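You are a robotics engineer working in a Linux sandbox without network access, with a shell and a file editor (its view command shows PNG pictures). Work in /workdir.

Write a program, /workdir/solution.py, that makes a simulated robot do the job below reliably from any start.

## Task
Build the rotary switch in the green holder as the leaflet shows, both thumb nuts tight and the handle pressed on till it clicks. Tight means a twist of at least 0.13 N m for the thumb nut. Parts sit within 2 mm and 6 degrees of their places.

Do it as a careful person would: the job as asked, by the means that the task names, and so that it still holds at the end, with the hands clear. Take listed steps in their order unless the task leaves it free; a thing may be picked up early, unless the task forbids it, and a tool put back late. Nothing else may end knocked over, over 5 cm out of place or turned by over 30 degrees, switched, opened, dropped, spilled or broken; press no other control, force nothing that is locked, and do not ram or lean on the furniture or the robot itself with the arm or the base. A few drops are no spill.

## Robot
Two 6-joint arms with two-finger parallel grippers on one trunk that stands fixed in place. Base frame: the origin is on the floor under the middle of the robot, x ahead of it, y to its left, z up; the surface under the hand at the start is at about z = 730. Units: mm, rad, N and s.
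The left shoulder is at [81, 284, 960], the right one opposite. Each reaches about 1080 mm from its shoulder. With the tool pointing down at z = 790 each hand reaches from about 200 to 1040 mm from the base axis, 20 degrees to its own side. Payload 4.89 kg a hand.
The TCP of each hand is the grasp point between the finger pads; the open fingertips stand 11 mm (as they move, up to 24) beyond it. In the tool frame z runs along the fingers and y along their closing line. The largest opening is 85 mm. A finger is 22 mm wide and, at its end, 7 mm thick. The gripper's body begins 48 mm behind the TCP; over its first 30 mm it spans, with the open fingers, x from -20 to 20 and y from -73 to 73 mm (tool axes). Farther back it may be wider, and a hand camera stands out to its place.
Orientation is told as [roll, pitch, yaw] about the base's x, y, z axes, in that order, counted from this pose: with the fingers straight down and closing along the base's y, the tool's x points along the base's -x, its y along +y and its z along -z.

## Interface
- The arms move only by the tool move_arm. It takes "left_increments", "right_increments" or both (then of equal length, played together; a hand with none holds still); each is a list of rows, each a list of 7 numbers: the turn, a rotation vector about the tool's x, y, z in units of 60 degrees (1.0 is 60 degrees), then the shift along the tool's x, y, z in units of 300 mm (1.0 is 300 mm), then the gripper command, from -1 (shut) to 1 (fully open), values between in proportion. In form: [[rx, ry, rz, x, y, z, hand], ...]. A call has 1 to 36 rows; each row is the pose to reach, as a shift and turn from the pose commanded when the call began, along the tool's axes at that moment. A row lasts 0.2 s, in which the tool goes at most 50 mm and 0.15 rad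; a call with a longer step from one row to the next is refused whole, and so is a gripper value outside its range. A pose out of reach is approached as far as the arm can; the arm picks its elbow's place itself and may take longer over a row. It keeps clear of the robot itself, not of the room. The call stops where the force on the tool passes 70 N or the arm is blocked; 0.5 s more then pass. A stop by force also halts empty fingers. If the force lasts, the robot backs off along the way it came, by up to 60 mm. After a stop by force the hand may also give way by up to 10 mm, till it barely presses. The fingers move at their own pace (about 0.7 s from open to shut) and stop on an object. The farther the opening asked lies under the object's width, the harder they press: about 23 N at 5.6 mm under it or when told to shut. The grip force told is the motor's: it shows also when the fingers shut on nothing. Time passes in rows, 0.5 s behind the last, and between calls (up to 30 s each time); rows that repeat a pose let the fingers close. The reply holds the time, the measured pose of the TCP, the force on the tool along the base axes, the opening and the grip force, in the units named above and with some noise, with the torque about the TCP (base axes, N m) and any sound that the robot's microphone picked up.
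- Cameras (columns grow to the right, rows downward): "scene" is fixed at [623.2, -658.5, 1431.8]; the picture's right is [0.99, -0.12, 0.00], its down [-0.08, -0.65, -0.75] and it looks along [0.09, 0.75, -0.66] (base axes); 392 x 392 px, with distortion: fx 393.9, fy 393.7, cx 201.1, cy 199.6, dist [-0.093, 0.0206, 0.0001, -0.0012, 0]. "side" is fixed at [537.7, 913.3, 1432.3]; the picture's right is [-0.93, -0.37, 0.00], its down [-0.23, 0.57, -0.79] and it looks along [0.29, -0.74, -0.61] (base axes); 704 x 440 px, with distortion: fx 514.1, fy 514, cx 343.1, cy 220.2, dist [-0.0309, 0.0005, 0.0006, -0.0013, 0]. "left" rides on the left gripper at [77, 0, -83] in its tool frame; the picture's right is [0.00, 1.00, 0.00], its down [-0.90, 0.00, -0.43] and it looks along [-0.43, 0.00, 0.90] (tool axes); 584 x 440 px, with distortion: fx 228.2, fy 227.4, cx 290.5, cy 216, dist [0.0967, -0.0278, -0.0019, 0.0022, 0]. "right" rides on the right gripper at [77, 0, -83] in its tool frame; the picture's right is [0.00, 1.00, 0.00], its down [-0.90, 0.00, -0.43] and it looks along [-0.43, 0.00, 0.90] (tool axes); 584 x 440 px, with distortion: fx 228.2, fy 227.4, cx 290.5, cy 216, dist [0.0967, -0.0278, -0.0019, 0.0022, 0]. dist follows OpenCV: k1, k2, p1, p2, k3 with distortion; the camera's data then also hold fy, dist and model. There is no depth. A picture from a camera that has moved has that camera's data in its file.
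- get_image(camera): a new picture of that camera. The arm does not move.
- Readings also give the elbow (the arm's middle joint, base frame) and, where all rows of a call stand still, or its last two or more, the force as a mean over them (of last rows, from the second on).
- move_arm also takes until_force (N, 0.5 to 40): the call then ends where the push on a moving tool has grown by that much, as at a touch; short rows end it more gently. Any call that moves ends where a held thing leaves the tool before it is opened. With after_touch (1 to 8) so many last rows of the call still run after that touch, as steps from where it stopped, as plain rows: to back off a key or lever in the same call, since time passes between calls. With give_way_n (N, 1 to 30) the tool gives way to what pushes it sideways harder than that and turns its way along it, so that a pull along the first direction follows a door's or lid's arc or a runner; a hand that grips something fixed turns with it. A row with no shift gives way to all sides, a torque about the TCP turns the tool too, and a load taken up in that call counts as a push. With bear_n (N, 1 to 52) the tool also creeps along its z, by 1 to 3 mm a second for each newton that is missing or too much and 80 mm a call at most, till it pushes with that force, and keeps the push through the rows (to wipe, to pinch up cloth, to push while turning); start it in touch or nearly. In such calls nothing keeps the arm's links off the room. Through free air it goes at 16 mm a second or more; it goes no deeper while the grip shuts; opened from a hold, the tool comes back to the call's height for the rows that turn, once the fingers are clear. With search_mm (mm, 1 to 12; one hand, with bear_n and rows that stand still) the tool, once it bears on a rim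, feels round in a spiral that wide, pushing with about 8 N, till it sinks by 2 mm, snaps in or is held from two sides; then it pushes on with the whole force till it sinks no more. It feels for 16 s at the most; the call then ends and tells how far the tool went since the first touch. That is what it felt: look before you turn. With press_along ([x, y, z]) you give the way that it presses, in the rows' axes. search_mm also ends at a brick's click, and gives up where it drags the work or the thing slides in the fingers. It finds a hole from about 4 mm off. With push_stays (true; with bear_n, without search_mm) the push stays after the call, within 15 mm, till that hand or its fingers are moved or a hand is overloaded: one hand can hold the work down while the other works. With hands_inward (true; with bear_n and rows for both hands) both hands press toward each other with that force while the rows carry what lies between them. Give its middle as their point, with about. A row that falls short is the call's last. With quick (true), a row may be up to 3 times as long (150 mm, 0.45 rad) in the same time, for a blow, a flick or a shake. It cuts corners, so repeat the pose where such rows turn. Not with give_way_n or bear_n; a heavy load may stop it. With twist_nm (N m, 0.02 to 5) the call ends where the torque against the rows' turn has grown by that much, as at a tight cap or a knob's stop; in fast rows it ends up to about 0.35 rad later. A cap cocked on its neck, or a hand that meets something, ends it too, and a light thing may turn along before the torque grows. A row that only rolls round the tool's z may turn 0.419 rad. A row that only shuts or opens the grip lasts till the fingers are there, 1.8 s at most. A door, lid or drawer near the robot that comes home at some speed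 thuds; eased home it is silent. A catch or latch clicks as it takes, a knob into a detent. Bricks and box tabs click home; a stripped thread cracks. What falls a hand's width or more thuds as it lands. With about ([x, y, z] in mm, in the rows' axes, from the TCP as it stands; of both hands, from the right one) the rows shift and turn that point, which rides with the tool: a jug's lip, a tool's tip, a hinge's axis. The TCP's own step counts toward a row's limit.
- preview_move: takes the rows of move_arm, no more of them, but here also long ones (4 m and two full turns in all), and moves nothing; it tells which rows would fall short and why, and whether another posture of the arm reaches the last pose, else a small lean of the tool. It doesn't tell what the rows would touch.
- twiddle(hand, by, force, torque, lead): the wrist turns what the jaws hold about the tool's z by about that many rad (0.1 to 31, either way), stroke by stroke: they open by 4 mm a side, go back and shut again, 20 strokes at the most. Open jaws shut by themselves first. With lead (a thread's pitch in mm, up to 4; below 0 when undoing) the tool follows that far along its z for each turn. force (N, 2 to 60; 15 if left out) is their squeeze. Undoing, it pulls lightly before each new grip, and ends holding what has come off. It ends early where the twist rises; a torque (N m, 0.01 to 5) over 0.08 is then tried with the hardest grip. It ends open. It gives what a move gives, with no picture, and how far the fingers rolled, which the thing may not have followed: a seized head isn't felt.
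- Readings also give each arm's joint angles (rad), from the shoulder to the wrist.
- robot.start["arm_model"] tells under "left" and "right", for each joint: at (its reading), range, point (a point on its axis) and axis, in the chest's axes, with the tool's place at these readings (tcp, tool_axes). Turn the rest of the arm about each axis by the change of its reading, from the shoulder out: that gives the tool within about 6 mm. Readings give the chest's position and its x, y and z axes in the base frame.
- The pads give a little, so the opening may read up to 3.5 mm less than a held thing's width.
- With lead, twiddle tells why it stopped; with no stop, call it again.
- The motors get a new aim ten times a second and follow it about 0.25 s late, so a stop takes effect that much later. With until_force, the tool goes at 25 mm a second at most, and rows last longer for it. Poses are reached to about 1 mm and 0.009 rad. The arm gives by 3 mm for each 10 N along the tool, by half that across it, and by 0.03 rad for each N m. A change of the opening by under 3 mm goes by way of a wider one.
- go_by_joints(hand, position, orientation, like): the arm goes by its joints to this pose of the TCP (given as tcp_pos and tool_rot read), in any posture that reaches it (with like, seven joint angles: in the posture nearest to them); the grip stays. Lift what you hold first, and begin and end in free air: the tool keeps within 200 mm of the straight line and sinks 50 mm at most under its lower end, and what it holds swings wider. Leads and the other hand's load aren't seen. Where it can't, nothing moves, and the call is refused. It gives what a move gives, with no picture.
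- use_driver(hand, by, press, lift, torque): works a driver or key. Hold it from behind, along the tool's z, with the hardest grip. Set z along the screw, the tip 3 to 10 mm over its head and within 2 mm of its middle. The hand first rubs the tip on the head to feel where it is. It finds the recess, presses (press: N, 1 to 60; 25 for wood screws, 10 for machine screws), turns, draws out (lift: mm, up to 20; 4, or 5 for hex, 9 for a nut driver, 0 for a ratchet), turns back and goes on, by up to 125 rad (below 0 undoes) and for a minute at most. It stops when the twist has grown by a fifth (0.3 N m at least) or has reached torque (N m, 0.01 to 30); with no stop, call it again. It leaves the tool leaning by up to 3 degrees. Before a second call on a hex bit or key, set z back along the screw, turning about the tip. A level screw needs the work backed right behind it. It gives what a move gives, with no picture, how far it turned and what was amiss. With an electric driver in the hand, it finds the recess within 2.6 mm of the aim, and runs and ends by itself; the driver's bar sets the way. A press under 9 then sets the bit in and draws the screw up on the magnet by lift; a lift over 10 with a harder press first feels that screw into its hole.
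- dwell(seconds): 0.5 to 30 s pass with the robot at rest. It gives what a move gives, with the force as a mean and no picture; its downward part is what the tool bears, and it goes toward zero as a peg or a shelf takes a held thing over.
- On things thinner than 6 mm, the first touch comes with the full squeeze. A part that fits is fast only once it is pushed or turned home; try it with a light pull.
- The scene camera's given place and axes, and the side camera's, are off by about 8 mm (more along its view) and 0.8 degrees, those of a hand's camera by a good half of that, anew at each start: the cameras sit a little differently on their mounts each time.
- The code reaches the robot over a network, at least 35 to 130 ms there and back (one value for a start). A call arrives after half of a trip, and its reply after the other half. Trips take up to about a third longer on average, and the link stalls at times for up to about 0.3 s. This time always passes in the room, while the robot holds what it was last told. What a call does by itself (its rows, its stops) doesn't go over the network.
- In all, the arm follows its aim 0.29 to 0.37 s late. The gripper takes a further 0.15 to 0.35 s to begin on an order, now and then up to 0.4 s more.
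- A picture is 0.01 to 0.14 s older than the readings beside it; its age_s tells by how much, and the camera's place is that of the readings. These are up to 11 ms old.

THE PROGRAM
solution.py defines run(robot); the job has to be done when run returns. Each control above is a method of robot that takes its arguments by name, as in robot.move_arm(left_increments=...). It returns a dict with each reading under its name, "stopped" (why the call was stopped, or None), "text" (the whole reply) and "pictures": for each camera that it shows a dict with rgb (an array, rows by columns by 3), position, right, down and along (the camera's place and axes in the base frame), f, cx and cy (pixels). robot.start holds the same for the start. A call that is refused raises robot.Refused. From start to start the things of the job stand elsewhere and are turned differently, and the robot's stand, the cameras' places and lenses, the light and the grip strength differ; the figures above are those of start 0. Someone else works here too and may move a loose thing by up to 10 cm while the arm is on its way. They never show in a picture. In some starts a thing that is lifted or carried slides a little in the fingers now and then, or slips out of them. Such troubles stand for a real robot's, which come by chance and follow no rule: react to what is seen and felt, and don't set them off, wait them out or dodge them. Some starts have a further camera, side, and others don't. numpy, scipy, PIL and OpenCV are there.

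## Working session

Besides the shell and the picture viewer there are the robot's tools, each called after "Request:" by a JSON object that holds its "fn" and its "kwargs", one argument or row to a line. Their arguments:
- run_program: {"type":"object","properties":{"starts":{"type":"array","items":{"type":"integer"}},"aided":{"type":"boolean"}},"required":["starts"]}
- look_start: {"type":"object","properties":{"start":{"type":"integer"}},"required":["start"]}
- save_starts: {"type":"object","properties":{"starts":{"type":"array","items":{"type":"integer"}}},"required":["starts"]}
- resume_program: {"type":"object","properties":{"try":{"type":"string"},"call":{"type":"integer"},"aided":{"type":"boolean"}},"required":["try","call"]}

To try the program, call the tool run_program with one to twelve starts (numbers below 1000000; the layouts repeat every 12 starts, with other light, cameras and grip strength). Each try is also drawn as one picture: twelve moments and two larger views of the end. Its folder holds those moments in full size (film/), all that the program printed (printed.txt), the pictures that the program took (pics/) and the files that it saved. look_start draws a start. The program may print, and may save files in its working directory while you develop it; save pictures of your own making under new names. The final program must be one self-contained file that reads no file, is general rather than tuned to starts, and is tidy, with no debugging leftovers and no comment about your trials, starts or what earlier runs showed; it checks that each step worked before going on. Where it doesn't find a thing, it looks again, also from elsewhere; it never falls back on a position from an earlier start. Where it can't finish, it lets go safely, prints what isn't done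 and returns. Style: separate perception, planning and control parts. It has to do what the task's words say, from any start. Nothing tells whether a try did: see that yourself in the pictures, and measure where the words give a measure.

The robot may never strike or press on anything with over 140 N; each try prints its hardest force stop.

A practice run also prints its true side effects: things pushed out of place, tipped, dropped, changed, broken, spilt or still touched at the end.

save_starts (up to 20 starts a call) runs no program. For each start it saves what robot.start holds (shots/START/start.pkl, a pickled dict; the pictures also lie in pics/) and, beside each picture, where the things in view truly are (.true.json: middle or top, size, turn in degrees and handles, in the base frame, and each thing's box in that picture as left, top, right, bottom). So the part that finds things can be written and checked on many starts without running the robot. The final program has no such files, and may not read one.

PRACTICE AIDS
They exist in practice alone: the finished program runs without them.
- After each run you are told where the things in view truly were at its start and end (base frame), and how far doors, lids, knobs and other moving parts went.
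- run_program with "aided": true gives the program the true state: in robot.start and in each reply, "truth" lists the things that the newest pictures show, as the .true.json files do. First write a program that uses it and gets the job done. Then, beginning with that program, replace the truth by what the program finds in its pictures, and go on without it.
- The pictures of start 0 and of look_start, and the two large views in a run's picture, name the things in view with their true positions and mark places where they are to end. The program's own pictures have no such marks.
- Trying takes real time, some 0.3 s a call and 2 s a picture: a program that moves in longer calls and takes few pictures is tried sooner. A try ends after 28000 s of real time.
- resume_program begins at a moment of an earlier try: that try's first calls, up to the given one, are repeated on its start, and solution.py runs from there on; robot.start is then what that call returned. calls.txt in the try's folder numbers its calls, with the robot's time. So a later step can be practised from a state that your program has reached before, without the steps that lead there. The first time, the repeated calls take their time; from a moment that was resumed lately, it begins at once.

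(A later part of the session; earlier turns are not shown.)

View /workdir/tmp/a.png

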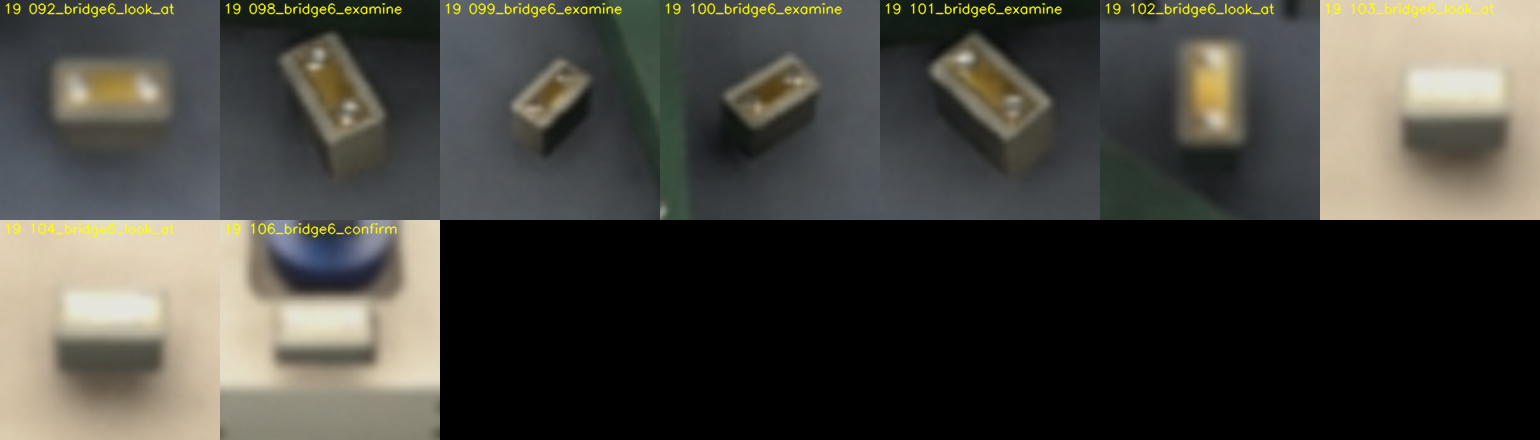

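```bash
cd /workdir; python - <<'E'
import ast,re,collections
s=open('solution.py').read(); t=ast.parse(s)
words=collections.Counter(re.findall(r'[A-Za-z_]\w*',s))
names=set()
for n in ast.walk(t):
    if isinstance(n,(ast.FunctionDef,ast.ClassDef)): names.add(n.name)
    if isinstance(n,ast.Name) and isinstance(n.ctx,ast.Store): names.add(n.id)
    if isinstance(n,ast.Attribute) and isinstance(n.ctx,ast.Store): names.add(n.attr)
    if isinstance(n,ast.alias): names.add(n.asname or n.name)
print('once:',[n for n in names if words[n]==1])
for f in ast.walk(t):
    if isinstance(f,ast.FunctionDef):
        used={n.id for n in ast.walk(f) if isinstance(n,ast.Name) and isinstance(n.ctx,ast.Load)}
        un=[a.arg for a in f.args.args if a.arg not in used and a.arg not in('self','_','cls')]+[n.id for n in ast.walk(f) if isinstance(n,ast.Name) and isinstance(n.ctx,ast.Store) and n.id not in used and n.id!='_']
        if un: print(f.name,un)
print(max(map(len,s.split('\n'))), len(s.split('\n')))
E
grep -n -i -E "open\(|pickle|truth|debug|TODO|\bstart [0-9]|trial|import " solution.py; grep -n "print(" solution.py; grep -n -B3 -A3 "^# [A-Z]" solution.py | grep -v "=====" | head -60; cat src/b_geometry.py
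```

```text
once: ['__matmul__']
120 2455
6:import re
7:from dataclasses import dataclass
8:from functools import cached_property
9:from itertools import islice, product
11:import cv2
12:import numpy as np
13:from scipy.spatial.transform import Rotation
1029:def in_the_open(view, point, things, margin):
1043:            if in_the_open(view, guess.p, known, 0.0):
1046:    places = [(place, colours) for place, colours in specks(view, middle, size) if in_the_open(view, place, large, 5)]
1123:        spots += [spot for spot in seen if in_the_open(view, spot.p, known, -10 if shape.is_plate else 1)]
2095:            print(f'No {lost.shape.name} in sight.')
2183:                print(f'{self.step.name}: {trouble}')
2305:            print(f'{step.name}: it is not in its seat')
2389:        print('handle: it is pressed fully down, but no click was heard')
2423:            print(f'{step.name}: it is no longer in its seat')
2444:                print(f'While finishing: {error}')
2451:        print('The switch is built.')
2453:        print(f'Giving up: {error}. Not done: {", ".join(step.name for step in builder.to_do)}.')
14-
15-
17:# Geometry
19-
20-UP = np.array([0.0, 0.0, 1.0])
--
188-
189-
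191:# The hand and the kit
193-
194-TABLE = 730.0
--
574-                    step('handle', HANDLE, SPINDLE_TOP, z=93, yaw=QUARTER)]
575-
577:# Perception
579-
580-class CameraMount:
--
1302-
1303-
1305:# Planning
1307-
1308-CLEAR_HEIGHT = TABLE + 115      # over everything that stands on the table
--
1675-
1676-
1678:# Control
1680-
1681-class Trouble(Exception):
--
1925-
1926-
1928:# The job
1930-
1931-class Scout:

# ======================================================================================
# Geometry
# ======================================================================================

UP = np.array([0.0, 0.0, 1.0])
FINGERS_DOWN = np.diag([-1.0, 1.0, -1.0])
QUARTER = np.pi / 2
SIDES = (-1, 1)


def turn(vector):
    """Rotation matrix of a rotation vector."""
    return cv2.Rodrigues(np.asarray(vector, float))[0]


def turn_vector(matrix):
    return Rotation.from_matrix(matrix).as_rotvec()


def about_z(angle):
    c, s = np.cos(angle), np.sin(angle)
    return np.array([[c, -s, 0.0], [s, c, 0.0], [0.0, 0.0, 1.0]])


def wrap(angle, period=2 * np.pi):
    return (angle + period / 2) % period - period / 2


def norm(vectors):
    return np.linalg.norm(vectors, axis=-1)


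def unit(vectors):
    return vectors / np.maximum(norm(vectors), 1e-9)[..., None]


class Pose:
    """A rigid placement: position p and axes R (as columns)."""

    def __init__(self, p=(0, 0, 0), R=None):
        self.p = np.array(p, float)
        self.R = np.eye(3) if R is None else R

    @staticmethod
    def upright(x, y, z, yaw=0.0):
        return Pose((x, y, z), about_z(yaw))

    def __matmul__(self, other):
        return Pose(self.p + self.R @ other.p, self.R @ other.R)

    def inverse(self):
        return Pose(-self.R.T @ self.p, self.R.T)

    def apply(self, points):
        return np.asarray(points) @ self.R.T + self.p

    def local(self, points):
        return (np.asarray(points) - self.p) @ self.R

    def shifted(self, by):
        return Pose(self.p + by, self.R)

    def raised(self, by):
        return self.shifted(UP * by)

    def at_height(self, z):
        return self.raised(z - self.p[2])

    def spun(self, angle, pivot):
        """Turned about the upright line through the pivot."""
        spin = about_z(angle)
        return Pose(pivot + spin @ (self.p - pivot), spin @ self.R)

    @property
    def yaw(self):
        return np.arctan2(self.R[1, 0], self.R[0, 0])

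    @property
    def tilt(self):
        return np.arccos(np.clip(self.R[2, 2], -1, 1))


def distance_between(a, b):
    """The level distance between two poses."""
    return norm((a.p - b.p)[:2])


def close_to(a, b, distance, angle):
    return norm(a.p - b.p) < distance and norm(turn_vector(a.R.T @ b.R)) < angle


def mean_pose(poses):
    return Pose(np.mean([p.p for p in poses], 0), Rotation.from_matrix([p.R for p in poses]).mean().as_matrix())


def tool_axes(yaw, lean=(0.0, 0.0)):
    """Axes of a tool turned by yaw whose fingers then swing from straight down toward lean (x, y)."""
    return turn((lean[1], -lean[0], 0.0)) @ about_z(yaw) @ FINGERS_DOWN


def yaw_and_lean(axes):
    """The inverse of tool_axes."""
    lean = unit(axes[:2, 2]) * np.arccos(np.clip(-axes[2, 2], -1, 1))
    flat = turn((-lean[1], lean[0], 0.0)) @ axes @ FINGERS_DOWN
    return np.arctan2(flat[1, 0], flat[0, 0]), lean


def box_distance(points, boxes, most=40.0):
    """The least distance from any of the points to any of the boxes (low corner, high corner)."""
    outside = np.maximum(np.maximum(boxes[:, 0] - points[:, None], points[:, None] - boxes[:, 1]), 0)
    return float(norm(outside).min(initial=most))


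class Kinematics:
    """Reach and wrist range of one arm, from the arm model that the robot reports."""

    MAX_STRETCH = 0.998
    MIN_STRETCH = 0.3
    FOREARM_ROOM = 76.0

    def __init__(self, model, chest):
        points = np.array(model['point'], float)
        hinge = np.array(model['axis'][1], float)
        tcp, along = np.array(model['tcp'], float), np.array(model['tool_axes'][2], float)

        def span(a, b):
            return norm(np.cross(b - a, hinge))

        self.shoulder = points[0] + chest
        self.upper_arm, self.forearm = span(points[1], points[3]), span(points[3], points[4])
        self.hand = abs((tcp - points[5]) @ along)
        wrist = tcp - self.hand * along
        self.offset = (wrist - points[0]) @ hinge
        self.knuckle = span(points[4], wrist)
        self.roll_limit = model['range'][6][1] - 0.1
        self.keep_out = np.zeros((0, 2, 3))     # boxes that the forearm has to stay clear of

    def _posture(self, pose):
        """The arm's heading, the end of its forearm from the shoulder, and the wrist's roll."""
        wrist = pose.p - self.hand * pose.R[:, 2] - self.shoulder
        distance = max(norm(wrist[:2]), abs(self.offset) + 1)
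        heading = np.arctan2(wrist[1], wrist[0]) - np.arcsin(self.offset / distance)
        hinge = np.array([-np.sin(heading), np.cos(heading), 0.0])
        outward = unit(np.cross(pose.R[:, 2], hinge))
        roll = np.arctan2(pose.R[:, 1] @ -outward, pose.R[:, 1] @ np.cross(outward, pose.R[:, 2]))
        return heading, wrist - self.offset * hinge - self.knuckle * outward, roll

    def _forearm_room(self, end):
        length = norm(end)
        ahead = end / length
        along = (length ** 2 + self.upper_arm ** 2 - self.forearm ** 2) / (2 * length)
        elbow = ahead * along + unit(UP - ahead * ahead[2]) * np.sqrt(max(self.upper_arm ** 2 - along ** 2, 0))
        return box_distance(self.shoulder + np.linspace(elbow, end, 16), self.keep_out, 100.0)

    def heading(self, pose):
        return self._posture(pose)[0]

    def stretch(self, pose):
        return norm(self._posture(pose)[1]) / (self.upper_arm + self.forearm)

    def roll(self, pose):
        return self._posture(pose)[2]

    def reaches(self, *poses):
        return all(self.MIN_STRETCH < norm(end) / (self.upper_arm + self.forearm) < self.MAX_STRETCH
                   and abs(roll) < self.roll_limit and self._forearm_room(end) > self.FOREARM_ROOM
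                   for _, end, roll in map(self._posture, poses))

    def unwound_yaw(self, pose):
        """The tool's yaw, counted so that going evenly between two of them keeps the wrist in range."""
        near = self.heading(pose) + self.roll(pose)
        return near + wrap(yaw_and_lean(pose.R)[0] - near)
```

```bash
cd /workdir; head -8 src/d_perception.py; tail -3 src/c_kit.py; cat dev/build.py; ls runs | tail -3
```

```text
# ======================================================================================
# Perception
# ======================================================================================

class CameraMount:
    """What is learnt about one hand camera."""

              for n, side in enumerate(SIDES)]
    return steps + [step('marking plate', MARKING_PLATE, SPINDLE_TOP, z=PLATE_TOP),
                    step('handle', HANDLE, SPINDLE_TOP, z=93, yaw=QUARTER)]
import sys,glob
s=''.join(open(f).read() for f in sorted(glob.glob('/workdir/src/*.py')))
for f in sys.argv[1:]: s+='\n\n'+open(f'/workdir/dev/{f}.py').read()
open('/workdir/solution.py','w').write(s.rstrip('\n')+'\n'); compile(s,'solution.py','exec'); print(len(s.splitlines()),'lines')
032_start13017
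032_start13018
032_start13019
```

```bash
cd /workdir; sed -i '1i\\' src/d_perception.py; cd dev; python build.py; cd ..; grep -n -B4 "^# =====" solution.py | head -80; grep -n "truth\|open(\|pickle" solution.py | head
```

```text
2455 lines
12-import numpy as np
13-from scipy.spatial.transform import Rotation
14-
15-
16:# ======================================================================================
17-# Geometry
18:# ======================================================================================
--
186-        near = self.heading(pose) + self.roll(pose)
187-        return near + wrap(yaw_and_lean(pose.R)[0] - near)
188-
189-
190:# ======================================================================================
191-# The hand and the kit
192:# ======================================================================================
--
573-    return steps + [step('marking plate', MARKING_PLATE, SPINDLE_TOP, z=PLATE_TOP),
574-                    step('handle', HANDLE, SPINDLE_TOP, z=93, yaw=QUARTER)]
575-
576-
577:# ======================================================================================
578-# Perception
579:# ======================================================================================
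--
1301-        things = [thing for thing in self.settled + self.loose if thing is not without]
1302-        return np.concatenate([self.surroundings(), *self.bumps, *(thing.skin for thing in things)])
1303-
1304-
1305:# ======================================================================================
1306-# Planning
1307:# ======================================================================================
--
1674-        return next((stop for stop in islice(filter(None, stops), 150)
1675-                     if seatings is None or self._to_seat(Thing(part.shape, stop.target), seatings, later)), None)
1676-
1677-
1678:# ======================================================================================
1679-# Control
1680:# ======================================================================================
--
1924-            self.use('left' if place[1] > 0 else 'right')
1925-        return self.arm.kinematics.heading(Pose(place, FINGERS_DOWN))
1926-
1927-
1928:# ======================================================================================
1929-# The job
1930:# ======================================================================================
1030:def in_the_open(view, point, things, margin):
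1044:            if in_the_open(view, guess.p, known, 0.0):
1047:    places = [(place, colours) for place, colours in specks(view, middle, size) if in_the_open(view, place, large, 5)]
1124:        spots += [spot for spot in seen if in_the_open(view, spot.p, known, -10 if shape.is_plate else 1)]
```

Request:
{"fn": "run_program", "kwargs": {
  "starts": [14004,14005,14006,14007,14008,14009,14010,14011,14012,14013,14014,14015]
}}

```text
start 14004: the program ran to its end; ended at 1764 s after 698 calls; force stops 0; side effects: none; picture: runs/033_start14004/film.png
truly, at the start (base frame, mm): rear plate middle [935.0, 50.0, 771.0], turned 5.0 degrees; flat spindle middle [955.0, -30.0, 778.0], turned -90.0 degrees; contact deck middle [708.0, 185.0, 737.0], turned 130.0 degrees; red cam middle [969.0, 144.0, 735.0], turned 146.0 degrees; contact bridge middle [766.0, 355.0, 735.0], turned 19.0 degrees; contact bridge middle [891.0, -202.0, 735.0], turned -154.0 degrees; contact deck middle [830.0, 462.0, 737.0], turned 13.0 degrees; yellow cam middle [689.0, 9.0, 735.0], turned -154.0 degrees; contact bridge middle [699.0, -164.0, 735.0], turned -95.0 degrees; contact bridge middle [985.0, -131.0, 735.0], turned 76.0 degrees; contact deck middle [882.0, 282.0, 737.0], turned -133.0 degrees; blue cam middle [833.0, -7.0, 735.0], turned -33.0 degrees; contact bridge middle [754.0, -15.0, 735.0], turned 95.0 degrees; contact bridge middle [641.0, -97.0, 735.0], turned 67.0 degrees; front plate middle [976.0, 531.0, 738.0], turned -42.0 degrees; marking plate middle [582.0, 276.0, 734.0], turned -152.0 degrees
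truly, at the end (base frame, mm): rear plate middle [840.0, 104.0, 781.0], turned -90.0 degrees; flat spindle middle [840.0, 104.0, 789.0], turned -90.0 degrees; contact deck middle [839.0, 105.0, 795.0], turned 90.0 degrees; red cam middle [840.0, 104.0, 774.0], turned -90.0 degrees; contact bridge middle [858.0, 105.0, 774.0], turned -90.0 degrees; contact bridge middle [821.0, 105.0, 789.0], turned -90.0 degrees; contact deck middle [840.0, 105.0, 765.0], turned -90.0 degrees; yellow cam middle [840.0, 104.0, 789.0], turned -90.0 degrees; contact bridge middle [859.0, 105.0, 789.0], turned 90.0 degrees; contact bridge middle [820.0, 105.0, 804.0], turned -90.0 degrees; contact deck middle [840.0, 105.0, 780.0], turned 90.0 degrees; blue cam middle [840.0, 104.0, 804.0], turned -90.0 degrees; contact bridge middle [821.0, 105.0, 774.0], turned 90.0 degrees; contact bridge middle [858.0, 105.0, 804.0], turned -90.0 degrees; front plate middle [839.0, 104.0, 811.0], turned 90.0 degrees; marking plate middle [839.0, 104.0, 818.0], turned 90.0 degrees
spindle: the spindle left the fingers
front plate: the front plate left the fingers
The switch is built.

start 14005: the program ran to its end; ended at 2465 s after 908 calls; force stops 0; side effects: none; picture: runs/033_start14005/film.png
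truly, at the start (base frame, mm): rear plate middle [756.0, 225.0, 771.0], turned 14.0 degrees; flat spindle middle [905.0, -80.0, 778.0], turned -90.0 degrees; contact deck middle [623.0, 342.0, 737.0], turned -94.0 degrees; red cam middle [743.0, -198.0, 735.0], turned 49.0 degrees; contact bridge middle [701.0, -63.0, 735.0], turned -177.0 degrees; contact bridge middle [753.0, -310.0, 735.0], turned 129.0 degrees; contact deck middle [725.0, 414.0, 737.0], turned -145.0 degrees; yellow cam middle [598.0, -95.0, 735.0], turned 2.0 degrees; contact bridge middle [657.0, 26.0, 735.0], turned -159.0 degrees; contact bridge middle [818.0, -195.0, 735.0], turned -47.0 degrees; contact deck middle [888.0, 380.0, 737.0], turned -171.0 degrees; blue cam middle [883.0, -30.0, 735.0], turned 18.0 degrees; contact bridge middle [729.0, -147.0, 735.0], turned 74.0 degrees; contact bridge middle [897.0, -218.0, 735.0], turned 160.0 degrees; front plate middle [887.0, 172.0, 738.0], turned 91.0 degrees; marking plate middle [820.0, -79.0, 734.0], turned 82.0 degrees
truly, at the end (base frame, mm): rear plate middle [790.0, 55.0, 781.0], turned -90.0 degrees; flat spindle middle [790.0, 55.0, 789.0], turned -90.0 degrees; contact deck middle [790.0, 54.0, 780.0], turned -90.0 degrees; red cam middle [790.0, 55.0, 774.0], turned 90.0 degrees; contact bridge middle [810.0, 56.0, 774.0], turned 91.0 degrees; contact bridge middle [771.0, 54.0, 804.0], turned 91.0 degrees; contact deck middle [790.0, 54.0, 795.0], turned -89.0 degrees; yellow cam middle [790.0, 55.0, 789.0], turned 90.0 degrees; contact bridge middle [809.0, 55.0, 804.0], turned 91.0 degrees; contact bridge middle [771.0, 54.0, 789.0], turned -89.0 degrees; contact deck middle [791.0, 55.0, 765.0], turned 90.0 degrees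; blue cam middle [790.0, 55.0, 804.0], turned -90.0 degrees; contact bridge middle [772.0, 56.0, 774.0], turned 91.0 degrees; contact bridge middle [809.0, 55.0, 789.0], turned 91.0 degrees; front plate middle [790.0, 56.0, 811.0], turned 90.0 degrees; marking plate middle [790.0, 56.0, 818.0], turned 90.0 degrees
deck 2: the deck left the fingers
No deck in sight.
deck 2: the deck 2 does not go into its seat
blue cam: the blue cam left the fingers
front plate: the front plate left the fingers
The switch is built.

start 14006: the program ran to its end; ended at 1456 s after 561 calls; force stops 0; side effects: none; picture: runs/033_start14006/film.png
truly, at the start (base frame, mm): rear plate middle [706.0, 354.0, 771.0], turned 150.0 degrees; flat spindle middle [755.0, -80.0, 778.0], turned -90.0 degrees; contact deck middle [573.0, 352.0, 737.0], turned 46.0 degrees; red cam middle [670.0, 199.0, 735.0], turned 89.0 degrees; contact bridge middle [563.0, -116.0, 735.0], turned -67.0 degrees; contact bridge middle [349.0, -163.0, 735.0], turned -50.0 degrees; contact deck middle [755.0, 41.0, 737.0], turned 13.0 degrees; yellow cam middle [583.0, -354.0, 735.0], turned 126.0 degrees; contact bridge middle [866.0, -223.0, 735.0], turned 52.0 degrees; contact bridge middle [595.0, -100.0, 735.0], turned 151.0 degrees; contact deck middle [831.0, 441.0, 737.0], turned 80.0 degrees; blue cam middle [537.0, -190.0, 735.0], turned 43.0 degrees; contact bridge middle [384.0, -251.0, 735.0], turned 59.0 degrees; contact bridge middle [537.0, -35.0, 735.0], turned -147.0 degrees; front plate middle [743.0, 202.0, 738.0], turned 161.0 degrees; marking plate middle [540.0, 67.0, 734.0], turned -75.0 degrees
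truly, at the end (base frame, mm): rear plate middle [640.0, 55.0, 781.0], turned 90.0 degrees; flat spindle middle [641.0, 55.0, 789.0], turned -90.0 degrees; contact deck middle [640.0, 54.0, 780.0], turned -90.0 degrees; red cam middle [640.0, 54.0, 774.0], turned 90.0 degrees; contact bridge middle [659.0, 54.0, 789.0], turned 90.0 degrees; contact bridge middle [621.0, 55.0, 804.0], turned -90.0 degrees; contact deck middle [641.0, 55.0, 765.0], turned 90.0 degrees; yellow cam middle [640.0, 55.0, 789.0], turned 90.0 degrees; contact bridge middle [621.0, 54.0, 789.0], turned -90.0 degrees; contact bridge middle [622.0, 55.0, 774.0], turned -90.0 degrees; contact deck middle [640.0, 55.0, 795.0], turned -90.0 degrees; blue cam middle [641.0, 55.0, 804.0], turned -90.0 degrees; contact bridge middle [659.0, 55.0, 804.0], turned 90.0 degrees; contact bridge middle [660.0, 55.0, 774.0], turned 90.0 degrees; front plate middle [640.0, 55.0, 811.0], turned 90.0 degrees; marking plate middle [640.0, 55.0, 818.0], turned 90.0 degrees
The switch is built.

start 14007: the program ran to its end; ended at 1582 s after 635 calls; force stops 0; side effects: none; picture: runs/033_start14007/film.png
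truly, at the start (base frame, mm): rear plate middle [598.0, 310.0, 771.0], turned -65.0 degrees; flat spindle middle [905.0, 20.0, 778.0], turned -90.0 degrees; contact deck middle [902.0, 517.0, 737.0], turned -168.0 degrees; red cam middle [928.0, 234.0, 735.0], turned 139.0 degrees; contact bridge middle [811.0, -46.0, 735.0], turned -156.0 degrees; contact bridge middle [893.0, 140.0, 735.0], turned 20.0 degrees; contact deck middle [656.0, 134.0, 737.0], turned 142.0 degrees; yellow cam middle [882.0, -80.0, 735.0], turned 107.0 degrees; contact bridge middle [740.0, -153.0, 735.0], turned 158.0 degrees; contact bridge middle [601.0, 45.0, 735.0], turned 45.0 degrees; contact deck middle [756.0, 338.0, 737.0], turned 31.0 degrees; blue cam middle [976.0, -170.0, 735.0], turned -38.0 degrees; contact bridge middle [760.0, 62.0, 735.0], turned 98.0 degrees; contact bridge middle [858.0, 279.0, 735.0], turned -105.0 degrees; front plate middle [893.0, 349.0, 738.0], turned -160.0 degrees; marking plate middle [877.0, 90.0, 734.0], turned 105.0 degrees
truly, at the end (base frame, mm): rear plate middle [790.0, 154.0, 781.0], turned -90.0 degrees; flat spindle middle [790.0, 154.0, 789.0], turned -90.0 degrees; contact deck middle [790.0, 155.0, 780.0], turned 90.0 degrees; red cam middle [790.0, 154.0, 774.0], turned 90.0 degrees; contact bridge middle [808.0, 155.0, 804.0], turned -90.0 degrees; contact bridge middle [808.0, 155.0, 789.0], turned 90.0 degrees; contact deck middle [789.0, 155.0, 795.0], turned 90.0 degrees; yellow cam middle [790.0, 154.0, 789.0], turned 90.0 degrees; contact bridge middle [771.0, 155.0, 774.0], turned -91.0 degrees; contact bridge middle [770.0, 155.0, 804.0], turned 90.0 degrees; contact deck middle [791.0, 155.0, 765.0], turned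 -90.0 degrees; blue cam middle [790.0, 154.0, 804.0], turned 90.0 degrees; contact bridge middle [809.0, 155.0, 774.0], turned -90.0 degrees; contact bridge middle [771.0, 155.0, 789.0], turned -90.0 degrees; front plate middle [789.0, 155.0, 811.0], turned 90.0 degrees; marking plate middle [790.0, 155.0, 818.0], turned -90.0 degrees
The switch is built.

start 14008: the program ran to its end; ended at 1429 s after 571 calls; force stops 0; side effects: none; picture: runs/033_start14008/film.png
truly, at the start (base frame, mm): rear plate middle [609.0, 206.0, 771.0], turned -39.0 degrees; flat spindle middle [905.0, -180.0, 778.0], turned -90.0 degrees; contact deck middle [905.0, -22.0, 737.0], turned 42.0 degrees; red cam middle [975.0, -314.0, 735.0], turned 9.0 degrees; contact bridge middle [795.0, -199.0, 735.0], turned -15.0 degrees; contact bridge middle [838.0, -273.0, 735.0], turned 57.0 degrees; contact deck middle [756.0, 257.0, 737.0], turned 163.0 degrees; yellow cam middle [1045.0, -316.0, 735.0], turned -145.0 degrees; contact bridge middle [853.0, -147.0, 735.0], turned 84.0 degrees; contact bridge middle [683.0, -19.0, 735.0], turned -58.0 degrees; contact deck middle [875.0, 302.0, 737.0], turned -63.0 degrees; blue cam middle [899.0, 53.0, 735.0], turned 108.0 degrees; contact bridge middle [836.0, 76.0, 735.0], turned 85.0 degrees; contact bridge middle [789.0, -268.0, 735.0], turned 94.0 degrees; front plate middle [673.0, 92.0, 738.0], turned -117.0 degrees; marking plate middle [846.0, 156.0, 734.0], turned -72.0 degrees
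truly, at the end (base frame, mm): rear plate middle [790.0, -45.0, 781.0], turned 90.0 degrees; flat spindle middle [790.0, -45.0, 789.0], turned -90.0 degrees; contact deck middle [791.0, -46.0, 765.0], turned 90.0 degrees; red cam middle [790.0, -45.0, 774.0], turned 89.0 degrees; contact bridge middle [810.0, -45.0, 789.0], turned 90.0 degrees; contact bridge middle [772.0, -46.0, 774.0], turned 90.0 degrees; contact deck middle [791.0, -45.0, 795.0], turned 90.0 degrees; yellow cam middle [790.0, -45.0, 789.0], turned -90.0 degrees; contact bridge middle [810.0, -45.0, 804.0], turned 89.0 degrees; contact bridge middle [810.0, -45.0, 774.0], turned 90.0 degrees; contact deck middle [791.0, -45.0, 780.0], turned -90.0 degrees; blue cam middle [791.0, -45.0, 804.0], turned 90.0 degrees; contact bridge middle [772.0, -45.0, 804.0], turned 90.0 degrees; contact bridge middle [772.0, -45.0, 789.0], turned 90.0 degrees; front plate middle [791.0, -45.0, 811.0], turned 90.0 degrees; marking plate middle [791.0, -45.0, 818.0], turned -91.0 degrees
red cam: the red cam left the fingers
The switch is built.

start 14009: the program ran to its end; ended at 1348 s after 590 calls; force stops 0; side effects: none; picture: runs/033_start14009/film.png
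truly, at the start (base frame, mm): rear plate middle [636.0, -32.0, 771.0], turned -46.0 degrees; flat spindle middle [855.0, -130.0, 778.0], turned -90.0 degrees; contact deck middle [620.0, 97.0, 737.0], turned 4.0 degrees; red cam middle [858.0, -66.0, 735.0], turned 66.0 degrees; contact bridge middle [722.0, -317.0, 735.0], turned -166.0 degrees; contact bridge middle [708.0, -427.0, 735.0], turned 100.0 degrees; contact deck middle [805.0, 187.0, 737.0], turned 67.0 degrees; yellow cam middle [748.0, -150.0, 735.0], turned 18.0 degrees; contact bridge middle [726.0, -240.0, 735.0], turned 71.0 degrees; contact bridge middle [506.0, -214.0, 735.0], turned -103.0 degrees; contact deck middle [858.0, 356.0, 737.0], turned -148.0 degrees; blue cam middle [848.0, 34.0, 735.0], turned 77.0 degrees; contact bridge middle [656.0, -161.0, 735.0], turned 26.0 degrees; contact bridge middle [682.0, -126.0, 735.0], turned 167.0 degrees; front plate middle [580.0, 378.0, 738.0], turned -79.0 degrees; marking plate middle [624.0, 247.0, 734.0], turned -28.0 degrees
truly, at the end (base frame, mm): rear plate middle [740.0, 5.0, 781.0], turned 90.0 degrees; flat spindle middle [740.0, 5.0, 789.0], turned -90.0 degrees; contact deck middle [740.0, 5.0, 795.0], turned 90.0 degrees; red cam middle [740.0, 5.0, 774.0], turned 90.0 degrees; contact bridge middle [758.0, 6.0, 789.0], turned 91.0 degrees; contact bridge middle [759.0, 6.0, 804.0], turned -90.0 degrees; contact deck middle [739.0, 5.0, 780.0], turned -89.0 degrees; yellow cam middle [740.0, 5.0, 789.0], turned 90.0 degrees; contact bridge middle [721.0, 5.0, 789.0], turned 91.0 degrees; contact bridge middle [721.0, 5.0, 804.0], turned -90.0 degrees; contact deck middle [740.0, 4.0, 765.0], turned 90.0 degrees; blue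 cam middle [740.0, 5.0, 804.0], turned 90.0 degrees; contact bridge middle [760.0, 4.0, 774.0], turned 90.0 degrees; contact bridge middle [722.0, 5.0, 774.0], turned 90.0 degrees; front plate middle [740.0, 5.0, 811.0], turned -90.0 degrees; marking plate middle [740.0, 5.0, 818.0], turned 90.0 degrees
The switch is built.

start 14010: the program ran to its end; ended at 1509 s after 605 calls; force stops 0; side effects: none; picture: runs/033_start14010/film.png
truly, at the start (base frame, mm): rear plate middle [613.0, -81.0, 771.0], turned 60.0 degrees; flat spindle middle [755.0, -80.0, 778.0], turned -90.0 degrees; contact deck middle [491.0, 236.0, 737.0], turned 12.0 degrees; red cam middle [543.0, -32.0, 735.0], turned -179.0 degrees; contact bridge middle [712.0, 153.0, 735.0], turned 75.0 degrees; contact bridge middle [706.0, 183.0, 735.0], turned 8.0 degrees; contact deck middle [606.0, 332.0, 737.0], turned -80.0 degrees; yellow cam middle [378.0, -48.0, 735.0], turned 61.0 degrees; contact bridge middle [905.0, -179.0, 735.0], turned -95.0 degrees; contact bridge middle [780.0, 17.0, 735.0], turned 36.0 degrees; contact deck middle [751.0, 398.0, 737.0], turned -10.0 degrees; blue cam middle [611.0, 184.0, 735.0], turned -7.0 degrees; contact bridge middle [736.0, -142.0, 735.0], turned -171.0 degrees; contact bridge middle [800.0, -181.0, 735.0], turned -64.0 degrees; front plate middle [428.0, 136.0, 738.0], turned 30.0 degrees; marking plate middle [719.0, 261.0, 734.0], turned 92.0 degrees
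truly, at the end (base frame, mm): rear plate middle [640.0, 55.0, 781.0], turned 90.0 degrees; flat spindle middle [640.0, 55.0, 789.0], turned -90.0 degrees; contact deck middle [640.0, 54.0, 795.0], turned -89.0 degrees; red cam middle [640.0, 54.0, 774.0], turned 90.0 degrees; contact bridge middle [659.0, 54.0, 789.0], turned -89.0 degrees; contact bridge middle [658.0, 54.0, 774.0], turned -91.0 degrees; contact deck middle [640.0, 55.0, 765.0], turned -91.0 degrees; yellow cam middle [640.0, 54.0, 789.0], turned 90.0 degrees; contact bridge middle [620.0, 53.0, 804.0], turned -89.0 degrees; contact bridge middle [621.0, 53.0, 789.0], turned 91.0 degrees; contact deck middle [640.0, 54.0, 780.0], turned -89.0 degrees; blue cam middle [640.0, 54.0, 804.0], turned -90.0 degrees; contact bridge middle [621.0, 55.0, 774.0], turned -91.0 degrees; contact bridge middle [658.0, 54.0, 804.0], turned 91.0 degrees; front plate middle [640.0, 55.0, 811.0], turned 91.0 degrees; marking plate middle [640.0, 55.0, 818.0], turned 90.0 degrees
deck 3: the deck left the fingers
The switch is built.

start 14011: the program ran to its end; ended at 1558 s after 605 calls; force stops 0; side effects: none; picture: runs/033_start14011/film.png
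truly, at the start (base frame, mm): rear plate middle [670.0, 134.0, 771.0], turned -41.0 degrees; flat spindle middle [905.0, -130.0, 778.0], turned -90.0 degrees; contact deck middle [593.0, 270.0, 737.0], turned -60.0 degrees; red cam middle [653.0, -15.0, 735.0], turned -4.0 degrees; contact bridge middle [808.0, -113.0, 735.0], turned -157.0 degrees; contact bridge middle [707.0, -59.0, 735.0], turned 165.0 degrees; contact deck middle [821.0, 269.0, 737.0], turned -53.0 degrees; yellow cam middle [783.0, -374.0, 735.0], turned -95.0 degrees; contact bridge middle [675.0, -168.0, 735.0], turned 12.0 degrees; contact bridge middle [858.0, -80.0, 735.0], turned 46.0 degrees; contact deck middle [1048.0, 318.0, 737.0], turned 43.0 degrees; blue cam middle [690.0, 44.0, 735.0], turned 144.0 degrees; contact bridge middle [814.0, -153.0, 735.0], turned -48.0 degrees; contact bridge middle [880.0, 17.0, 735.0], turned 46.0 degrees; front plate middle [777.0, 160.0, 738.0], turned 84.0 degrees; marking plate middle [933.0, 239.0, 734.0], turned -101.0 degrees
truly, at the end (base frame, mm): rear plate middle [790.0, 4.0, 781.0], turned 90.0 degrees; flat spindle middle [790.0, 4.0, 789.0], turned -90.0 degrees; contact deck middle [790.0, 5.0, 780.0], turned -90.0 degrees; red cam middle [790.0, 4.0, 774.0], turned -90.0 degrees; contact bridge middle [771.0, 5.0, 789.0], turned 90.0 degrees; contact bridge middle [772.0, 4.0, 774.0], turned 90.0 degrees; contact deck middle [790.0, 4.0, 765.0], turned -90.0 degrees; yellow cam middle [790.0, 4.0, 789.0], turned -90.0 degrees; contact bridge middle [809.0, 4.0, 804.0], turned -91.0 degrees; contact bridge middle [771.0, 4.0, 804.0], turned -91.0 degrees; contact deck middle [790.0, 4.0, 795.0], turned 89.0 degrees; blue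 cam middle [790.0, 4.0, 804.0], turned 90.0 degrees; contact bridge middle [809.0, 5.0, 789.0], turned 90.0 degrees; contact bridge middle [810.0, 4.0, 774.0], turned -90.0 degrees; front plate middle [789.0, 5.0, 811.0], turned 90.0 degrees; marking plate middle [789.0, 5.0, 818.0], turned 90.0 degrees
The switch is built.

start 14012: the program ran to its end; ended at 1510 s after 643 calls; force stops 0; side effects: none; picture: runs/033_start14012/film.png
truly, at the start (base frame, mm): rear plate middle [700.0, 106.0, 771.0], turned -131.0 degrees; flat spindle middle [955.0, -130.0, 778.0], turned -90.0 degrees; contact deck middle [796.0, 331.0, 737.0], turned 141.0 degrees; red cam middle [739.0, -90.0, 735.0], turned 88.0 degrees; contact bridge middle [855.0, 256.0, 735.0], turned 95.0 degrees; contact bridge middle [977.0, -236.0, 735.0], turned 141.0 degrees; contact deck middle [619.0, 313.0, 737.0], turned 110.0 degrees; yellow cam middle [758.0, -296.0, 735.0], turned 43.0 degrees; contact bridge middle [677.0, -119.0, 735.0], turned 64.0 degrees; contact bridge middle [929.0, -286.0, 735.0], turned 29.0 degrees; contact deck middle [946.0, 231.0, 737.0], turned -31.0 degrees; blue cam middle [754.0, -242.0, 735.0], turned 37.0 degrees; contact bridge middle [851.0, -159.0, 735.0], turned 39.0 degrees; contact bridge middle [929.0, -355.0, 735.0], turned 100.0 degrees; front plate middle [965.0, -19.0, 738.0], turned 11.0 degrees; marking plate middle [720.0, -5.0, 734.0], turned 71.0 degrees
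truly, at the end (base frame, mm): rear plate middle [840.0, 4.0, 781.0], turned -90.0 degrees; flat spindle middle [840.0, 5.0, 789.0], turned -90.0 degrees; contact deck middle [840.0, 5.0, 780.0], turned 89.0 degrees; red cam middle [840.0, 5.0, 774.0], turned 90.0 degrees; contact bridge middle [821.0, 5.0, 789.0], turned 89.0 degrees; contact bridge middle [822.0, 4.0, 774.0], turned 90.0 degrees; contact deck middle [840.0, 4.0, 795.0], turned 90.0 degrees; yellow cam middle [840.0, 5.0, 789.0], turned 90.0 degrees; contact bridge middle [859.0, 4.0, 804.0], turned -90.0 degrees; contact bridge middle [859.0, 5.0, 789.0], turned -91.0 degrees; contact deck middle [841.0, 4.0, 765.0], turned -90.0 degrees; blue cam middle [840.0, 5.0, 804.0], turned 90.0 degrees; contact bridge middle [860.0, 4.0, 774.0], turned -90.0 degrees; contact bridge middle [822.0, 4.0, 804.0], turned 90.0 degrees; front plate middle [840.0, 5.0, 811.0], turned 90.0 degrees; marking plate middle [840.0, 4.0, 818.0], turned 90.0 degrees
bridge 6: the left hand did not get through (it fell short)
The switch is built.

start 14013: the program ran to its end; ended at 1547 s after 635 calls; force stops 0; side effects: none; picture: runs/033_start14013/film.png
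truly, at the start (base frame, mm): rear plate middle [686.0, 266.0, 771.0], turned -165.0 degrees; flat spindle middle [905.0, -30.0, 778.0], turned -90.0 degrees; contact deck middle [565.0, 349.0, 737.0], turned 92.0 degrees; red cam middle [666.0, 175.0, 735.0], turned 147.0 degrees; contact bridge middle [687.0, 3.0, 735.0], turned 47.0 degrees; contact bridge middle [891.0, 48.0, 735.0], turned -74.0 degrees; contact deck middle [767.0, 413.0, 737.0], turned -5.0 degrees; yellow cam middle [660.0, 97.0, 735.0], turned 68.0 degrees; contact bridge middle [753.0, 8.0, 735.0], turned 64.0 degrees; contact bridge middle [905.0, 108.0, 735.0], turned 160.0 degrees; contact deck middle [920.0, 450.0, 737.0], turned 160.0 degrees; blue cam middle [820.0, 207.0, 735.0], turned -66.0 degrees; contact bridge middle [918.0, -244.0, 735.0], turned 38.0 degrees; contact bridge middle [808.0, -31.0, 735.0], turned -86.0 degrees; front plate middle [843.0, 295.0, 738.0], turned -53.0 degrees; marking plate middle [598.0, 35.0, 734.0], turned -28.0 degrees
truly, at the end (base frame, mm): rear plate middle [790.0, 105.0, 781.0], turned 90.0 degrees; flat spindle middle [790.0, 105.0, 789.0], turned -90.0 degrees; contact deck middle [790.0, 105.0, 795.0], turned -90.0 degrees; red cam middle [791.0, 105.0, 774.0], turned 90.0 degrees; contact bridge middle [771.0, 104.0, 789.0], turned 90.0 degrees; contact bridge middle [809.0, 105.0, 789.0], turned 90.0 degrees; contact deck middle [790.0, 104.0, 780.0], turned -90.0 degrees; yellow cam middle [791.0, 105.0, 789.0], turned 90.0 degrees; contact bridge middle [810.0, 105.0, 774.0], turned 90.0 degrees; contact bridge middle [771.0, 105.0, 804.0], turned 90.0 degrees; contact deck middle [791.0, 104.0, 765.0], turned 90.0 degrees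; blue cam middle [791.0, 105.0, 804.0], turned -90.0 degrees; contact bridge middle [809.0, 106.0, 804.0], turned -90.0 degrees; contact bridge middle [772.0, 105.0, 774.0], turned -90.0 degrees; front plate middle [790.0, 105.0, 811.0], turned -90.0 degrees; marking plate middle [790.0, 106.0, 818.0], turned -90.0 degrees
rear plate: the rear plate left the fingers
deck 3: the deck left the fingers
The switch is built.

start 14014: the program ran to its end; ended at 1952 s after 769 calls; force stops 0; side effects: none; picture: runs/033_start14014/film.png
truly, at the start (base frame, mm): rear plate middle [681.0, 119.0, 771.0], turned 95.0 degrees; flat spindle middle [955.0, -180.0, 778.0], turned -90.0 degrees; contact deck middle [728.0, -17.0, 737.0], turned -95.0 degrees; red cam middle [670.0, -121.0, 735.0], turned 67.0 degrees; contact bridge middle [699.0, -307.0, 735.0], turned 59.0 degrees; contact bridge middle [600.0, -148.0, 735.0], turned 2.0 degrees; contact deck middle [868.0, 117.0, 737.0], turned -135.0 degrees; yellow cam middle [940.0, -118.0, 735.0], turned 151.0 degrees; contact bridge middle [955.0, -274.0, 735.0], turned 53.0 degrees; contact bridge middle [985.0, -123.0, 735.0], turned 40.0 degrees; contact deck middle [828.0, 308.0, 737.0], turned -129.0 degrees; blue cam middle [865.0, -177.0, 735.0], turned -15.0 degrees; contact bridge middle [843.0, -431.0, 735.0], turned 177.0 degrees; contact bridge middle [866.0, -278.0, 735.0], turned -118.0 degrees; front plate middle [968.0, 79.0, 738.0], turned -78.0 degrees; marking plate middle [719.0, 209.0, 734.0], turned 37.0 degrees
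truly, at the end (base frame, mm): rear plate middle [840.0, -45.0, 781.0], turned 90.0 degrees; flat spindle middle [840.0, -46.0, 789.0], turned -90.0 degrees; contact deck middle [840.0, -45.0, 765.0], turned -91.0 degrees; red cam middle [840.0, -46.0, 774.0], turned 90.0 degrees; contact bridge middle [859.0, -46.0, 789.0], turned -90.0 degrees; contact bridge middle [822.0, -46.0, 789.0], turned -90.0 degrees; contact deck middle [840.0, -45.0, 795.0], turned 89.0 degrees; yellow cam middle [840.0, -45.0, 789.0], turned 90.0 degrees; contact bridge middle [821.0, -45.0, 804.0], turned 89.0 degrees; contact deck middle [840.0, -46.0, 780.0], turned 90.0 degrees; blue cam middle [840.0, -45.0, 804.0], turned 90.0 degrees; front plate middle [840.0, -46.0, 811.0], turned 90.0 degrees; marking plate middle [840.0, -47.0, 818.0], turned 90.0 degrees; thumb nut middle [840.0, -76.0, 820.0], turned -122.0 degrees; thumb nut middle [840.0, -14.0, 820.0], turned -37.0 degrees; switch handle middle [840.0, -46.0, 836.0], turned -90.0 degrees
deck 1: the deck left the fingers
deck 1: the deck left the fingers
bridge 4: the bridge left the fingers
The switch is built.

start 14015: the program ran to its end; ended at 1404 s after 618 calls; force stops 0; side effects: none; picture: runs/033_start14015/film.png
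truly, at the start (base frame, mm): rear plate middle [620.0, 74.0, 771.0], turned 92.0 degrees; flat spindle middle [905.0, -130.0, 778.0], turned -90.0 degrees; contact deck middle [619.0, 270.0, 737.0], turned -19.0 degrees; red cam middle [908.0, -195.0, 735.0], turned -133.0 degrees; contact bridge middle [687.0, -258.0, 735.0], turned 86.0 degrees; contact bridge middle [917.0, -332.0, 735.0], turned 126.0 degrees; contact deck middle [755.0, 184.0, 737.0], turned 57.0 degrees; yellow cam middle [779.0, -425.0, 735.0], turned 93.0 degrees; contact bridge middle [756.0, -206.0, 735.0], turned -177.0 degrees; contact bridge middle [824.0, -100.0, 735.0], turned 65.0 degrees; contact deck middle [972.0, 306.0, 737.0], turned -101.0 degrees; blue cam middle [647.0, -237.0, 735.0], turned -17.0 degrees; contact bridge middle [699.0, -60.0, 735.0], turned 167.0 degrees; contact bridge middle [873.0, -27.0, 735.0], turned -112.0 degrees; front plate middle [909.0, 95.0, 738.0], turned -68.0 degrees; marking plate middle [915.0, 210.0, 734.0], turned 123.0 degrees
truly, at the end (base frame, mm): rear plate middle [790.0, 5.0, 781.0], turned 90.0 degrees; flat spindle middle [790.0, 5.0, 789.0], turned -90.0 degrees; contact deck middle [790.0, 5.0, 780.0], turned 90.0 degrees; red cam middle [790.0, 5.0, 774.0], turned -90.0 degrees; contact bridge middle [809.0, 5.0, 774.0], turned -89.0 degrees; contact bridge middle [809.0, 5.0, 789.0], turned -90.0 degrees; contact deck middle [790.0, 5.0, 765.0], turned -89.0 degrees; yellow cam middle [790.0, 5.0, 789.0], turned 90.0 degrees; contact bridge middle [771.0, 5.0, 804.0], turned 91.0 degrees; contact bridge middle [771.0, 5.0, 789.0], turned -90.0 degrees; contact deck middle [790.0, 6.0, 795.0], turned 91.0 degrees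; blue cam middle [790.0, 5.0, 804.0], turned -90.0 degrees; contact bridge middle [771.0, 4.0, 774.0], turned 91.0 degrees; contact bridge middle [809.0, 6.0, 804.0], turned -89.0 degrees; front plate middle [791.0, 5.0, 811.0], turned -90.0 degrees; marking plate middle [790.0, 5.0, 818.0], turned 90.0 degrees
The switch is built.
```

```bash
cd /workdir; ls runs/033_start14014; ls runs/033_start14014/film; ls runs/033_start14014/pics | tail -8; tail -30 runs/033_start14014/calls.txt | cut -c1-260; cat runs/033_start14014/printed.txt | cut -c1-300
```

```text
calls.txt
film
film.png
pics
printed.txt
solution.py
00_0s.png
01_62s.png
02_110s.png
03_207s.png
04_291s.png
05_465s.png
06_658s.png
07_964s.png
08_1127s.png
09_1390s.png
10_1632s.png
11_1952s.png
789_right.json
789_right.png
806_right.json
806_right.png
808_right.json
808_right.png
829_right.json
829_right.png
740 1899.6 s move_arm
741 1901.7 s move_arm
742 1903.5 s move_arm
743 1905.2 s move_arm
744 1906.8 s move_arm
745 1906.8 s get_image
746 1911.9 s move_arm
747 1911.9 s get_image
748 1913.0 s move_arm
749 1915.7 s move_arm
750 1916.6 s move_arm
751 1917.5 s move_arm
752 1918.5 s move_arm
753 1919.4 s move_arm
754 1920.4 s move_arm
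755 1921.9 s move_arm
756 1923.2 s move_arm
757 1928.7 s move_arm
758 1929.6 s move_arm
759 1931.0 s move_arm
760 1932.0 s move_arm
761 1932.9 s move_arm
762 1934.7 s move_arm
763 1936.0 s move_arm
764 1938.7 s move_arm
765 1940.2 s move_arm
766 1942.4 s move_arm
767 1942.4 s get_image
768 1949.3 s move_arm
769 1951.6 s move_arm
deck 1: the deck left the fingers
deck 1: the deck left the fingers
bridge 4: the bridge left the fingers
The switch is built.
```

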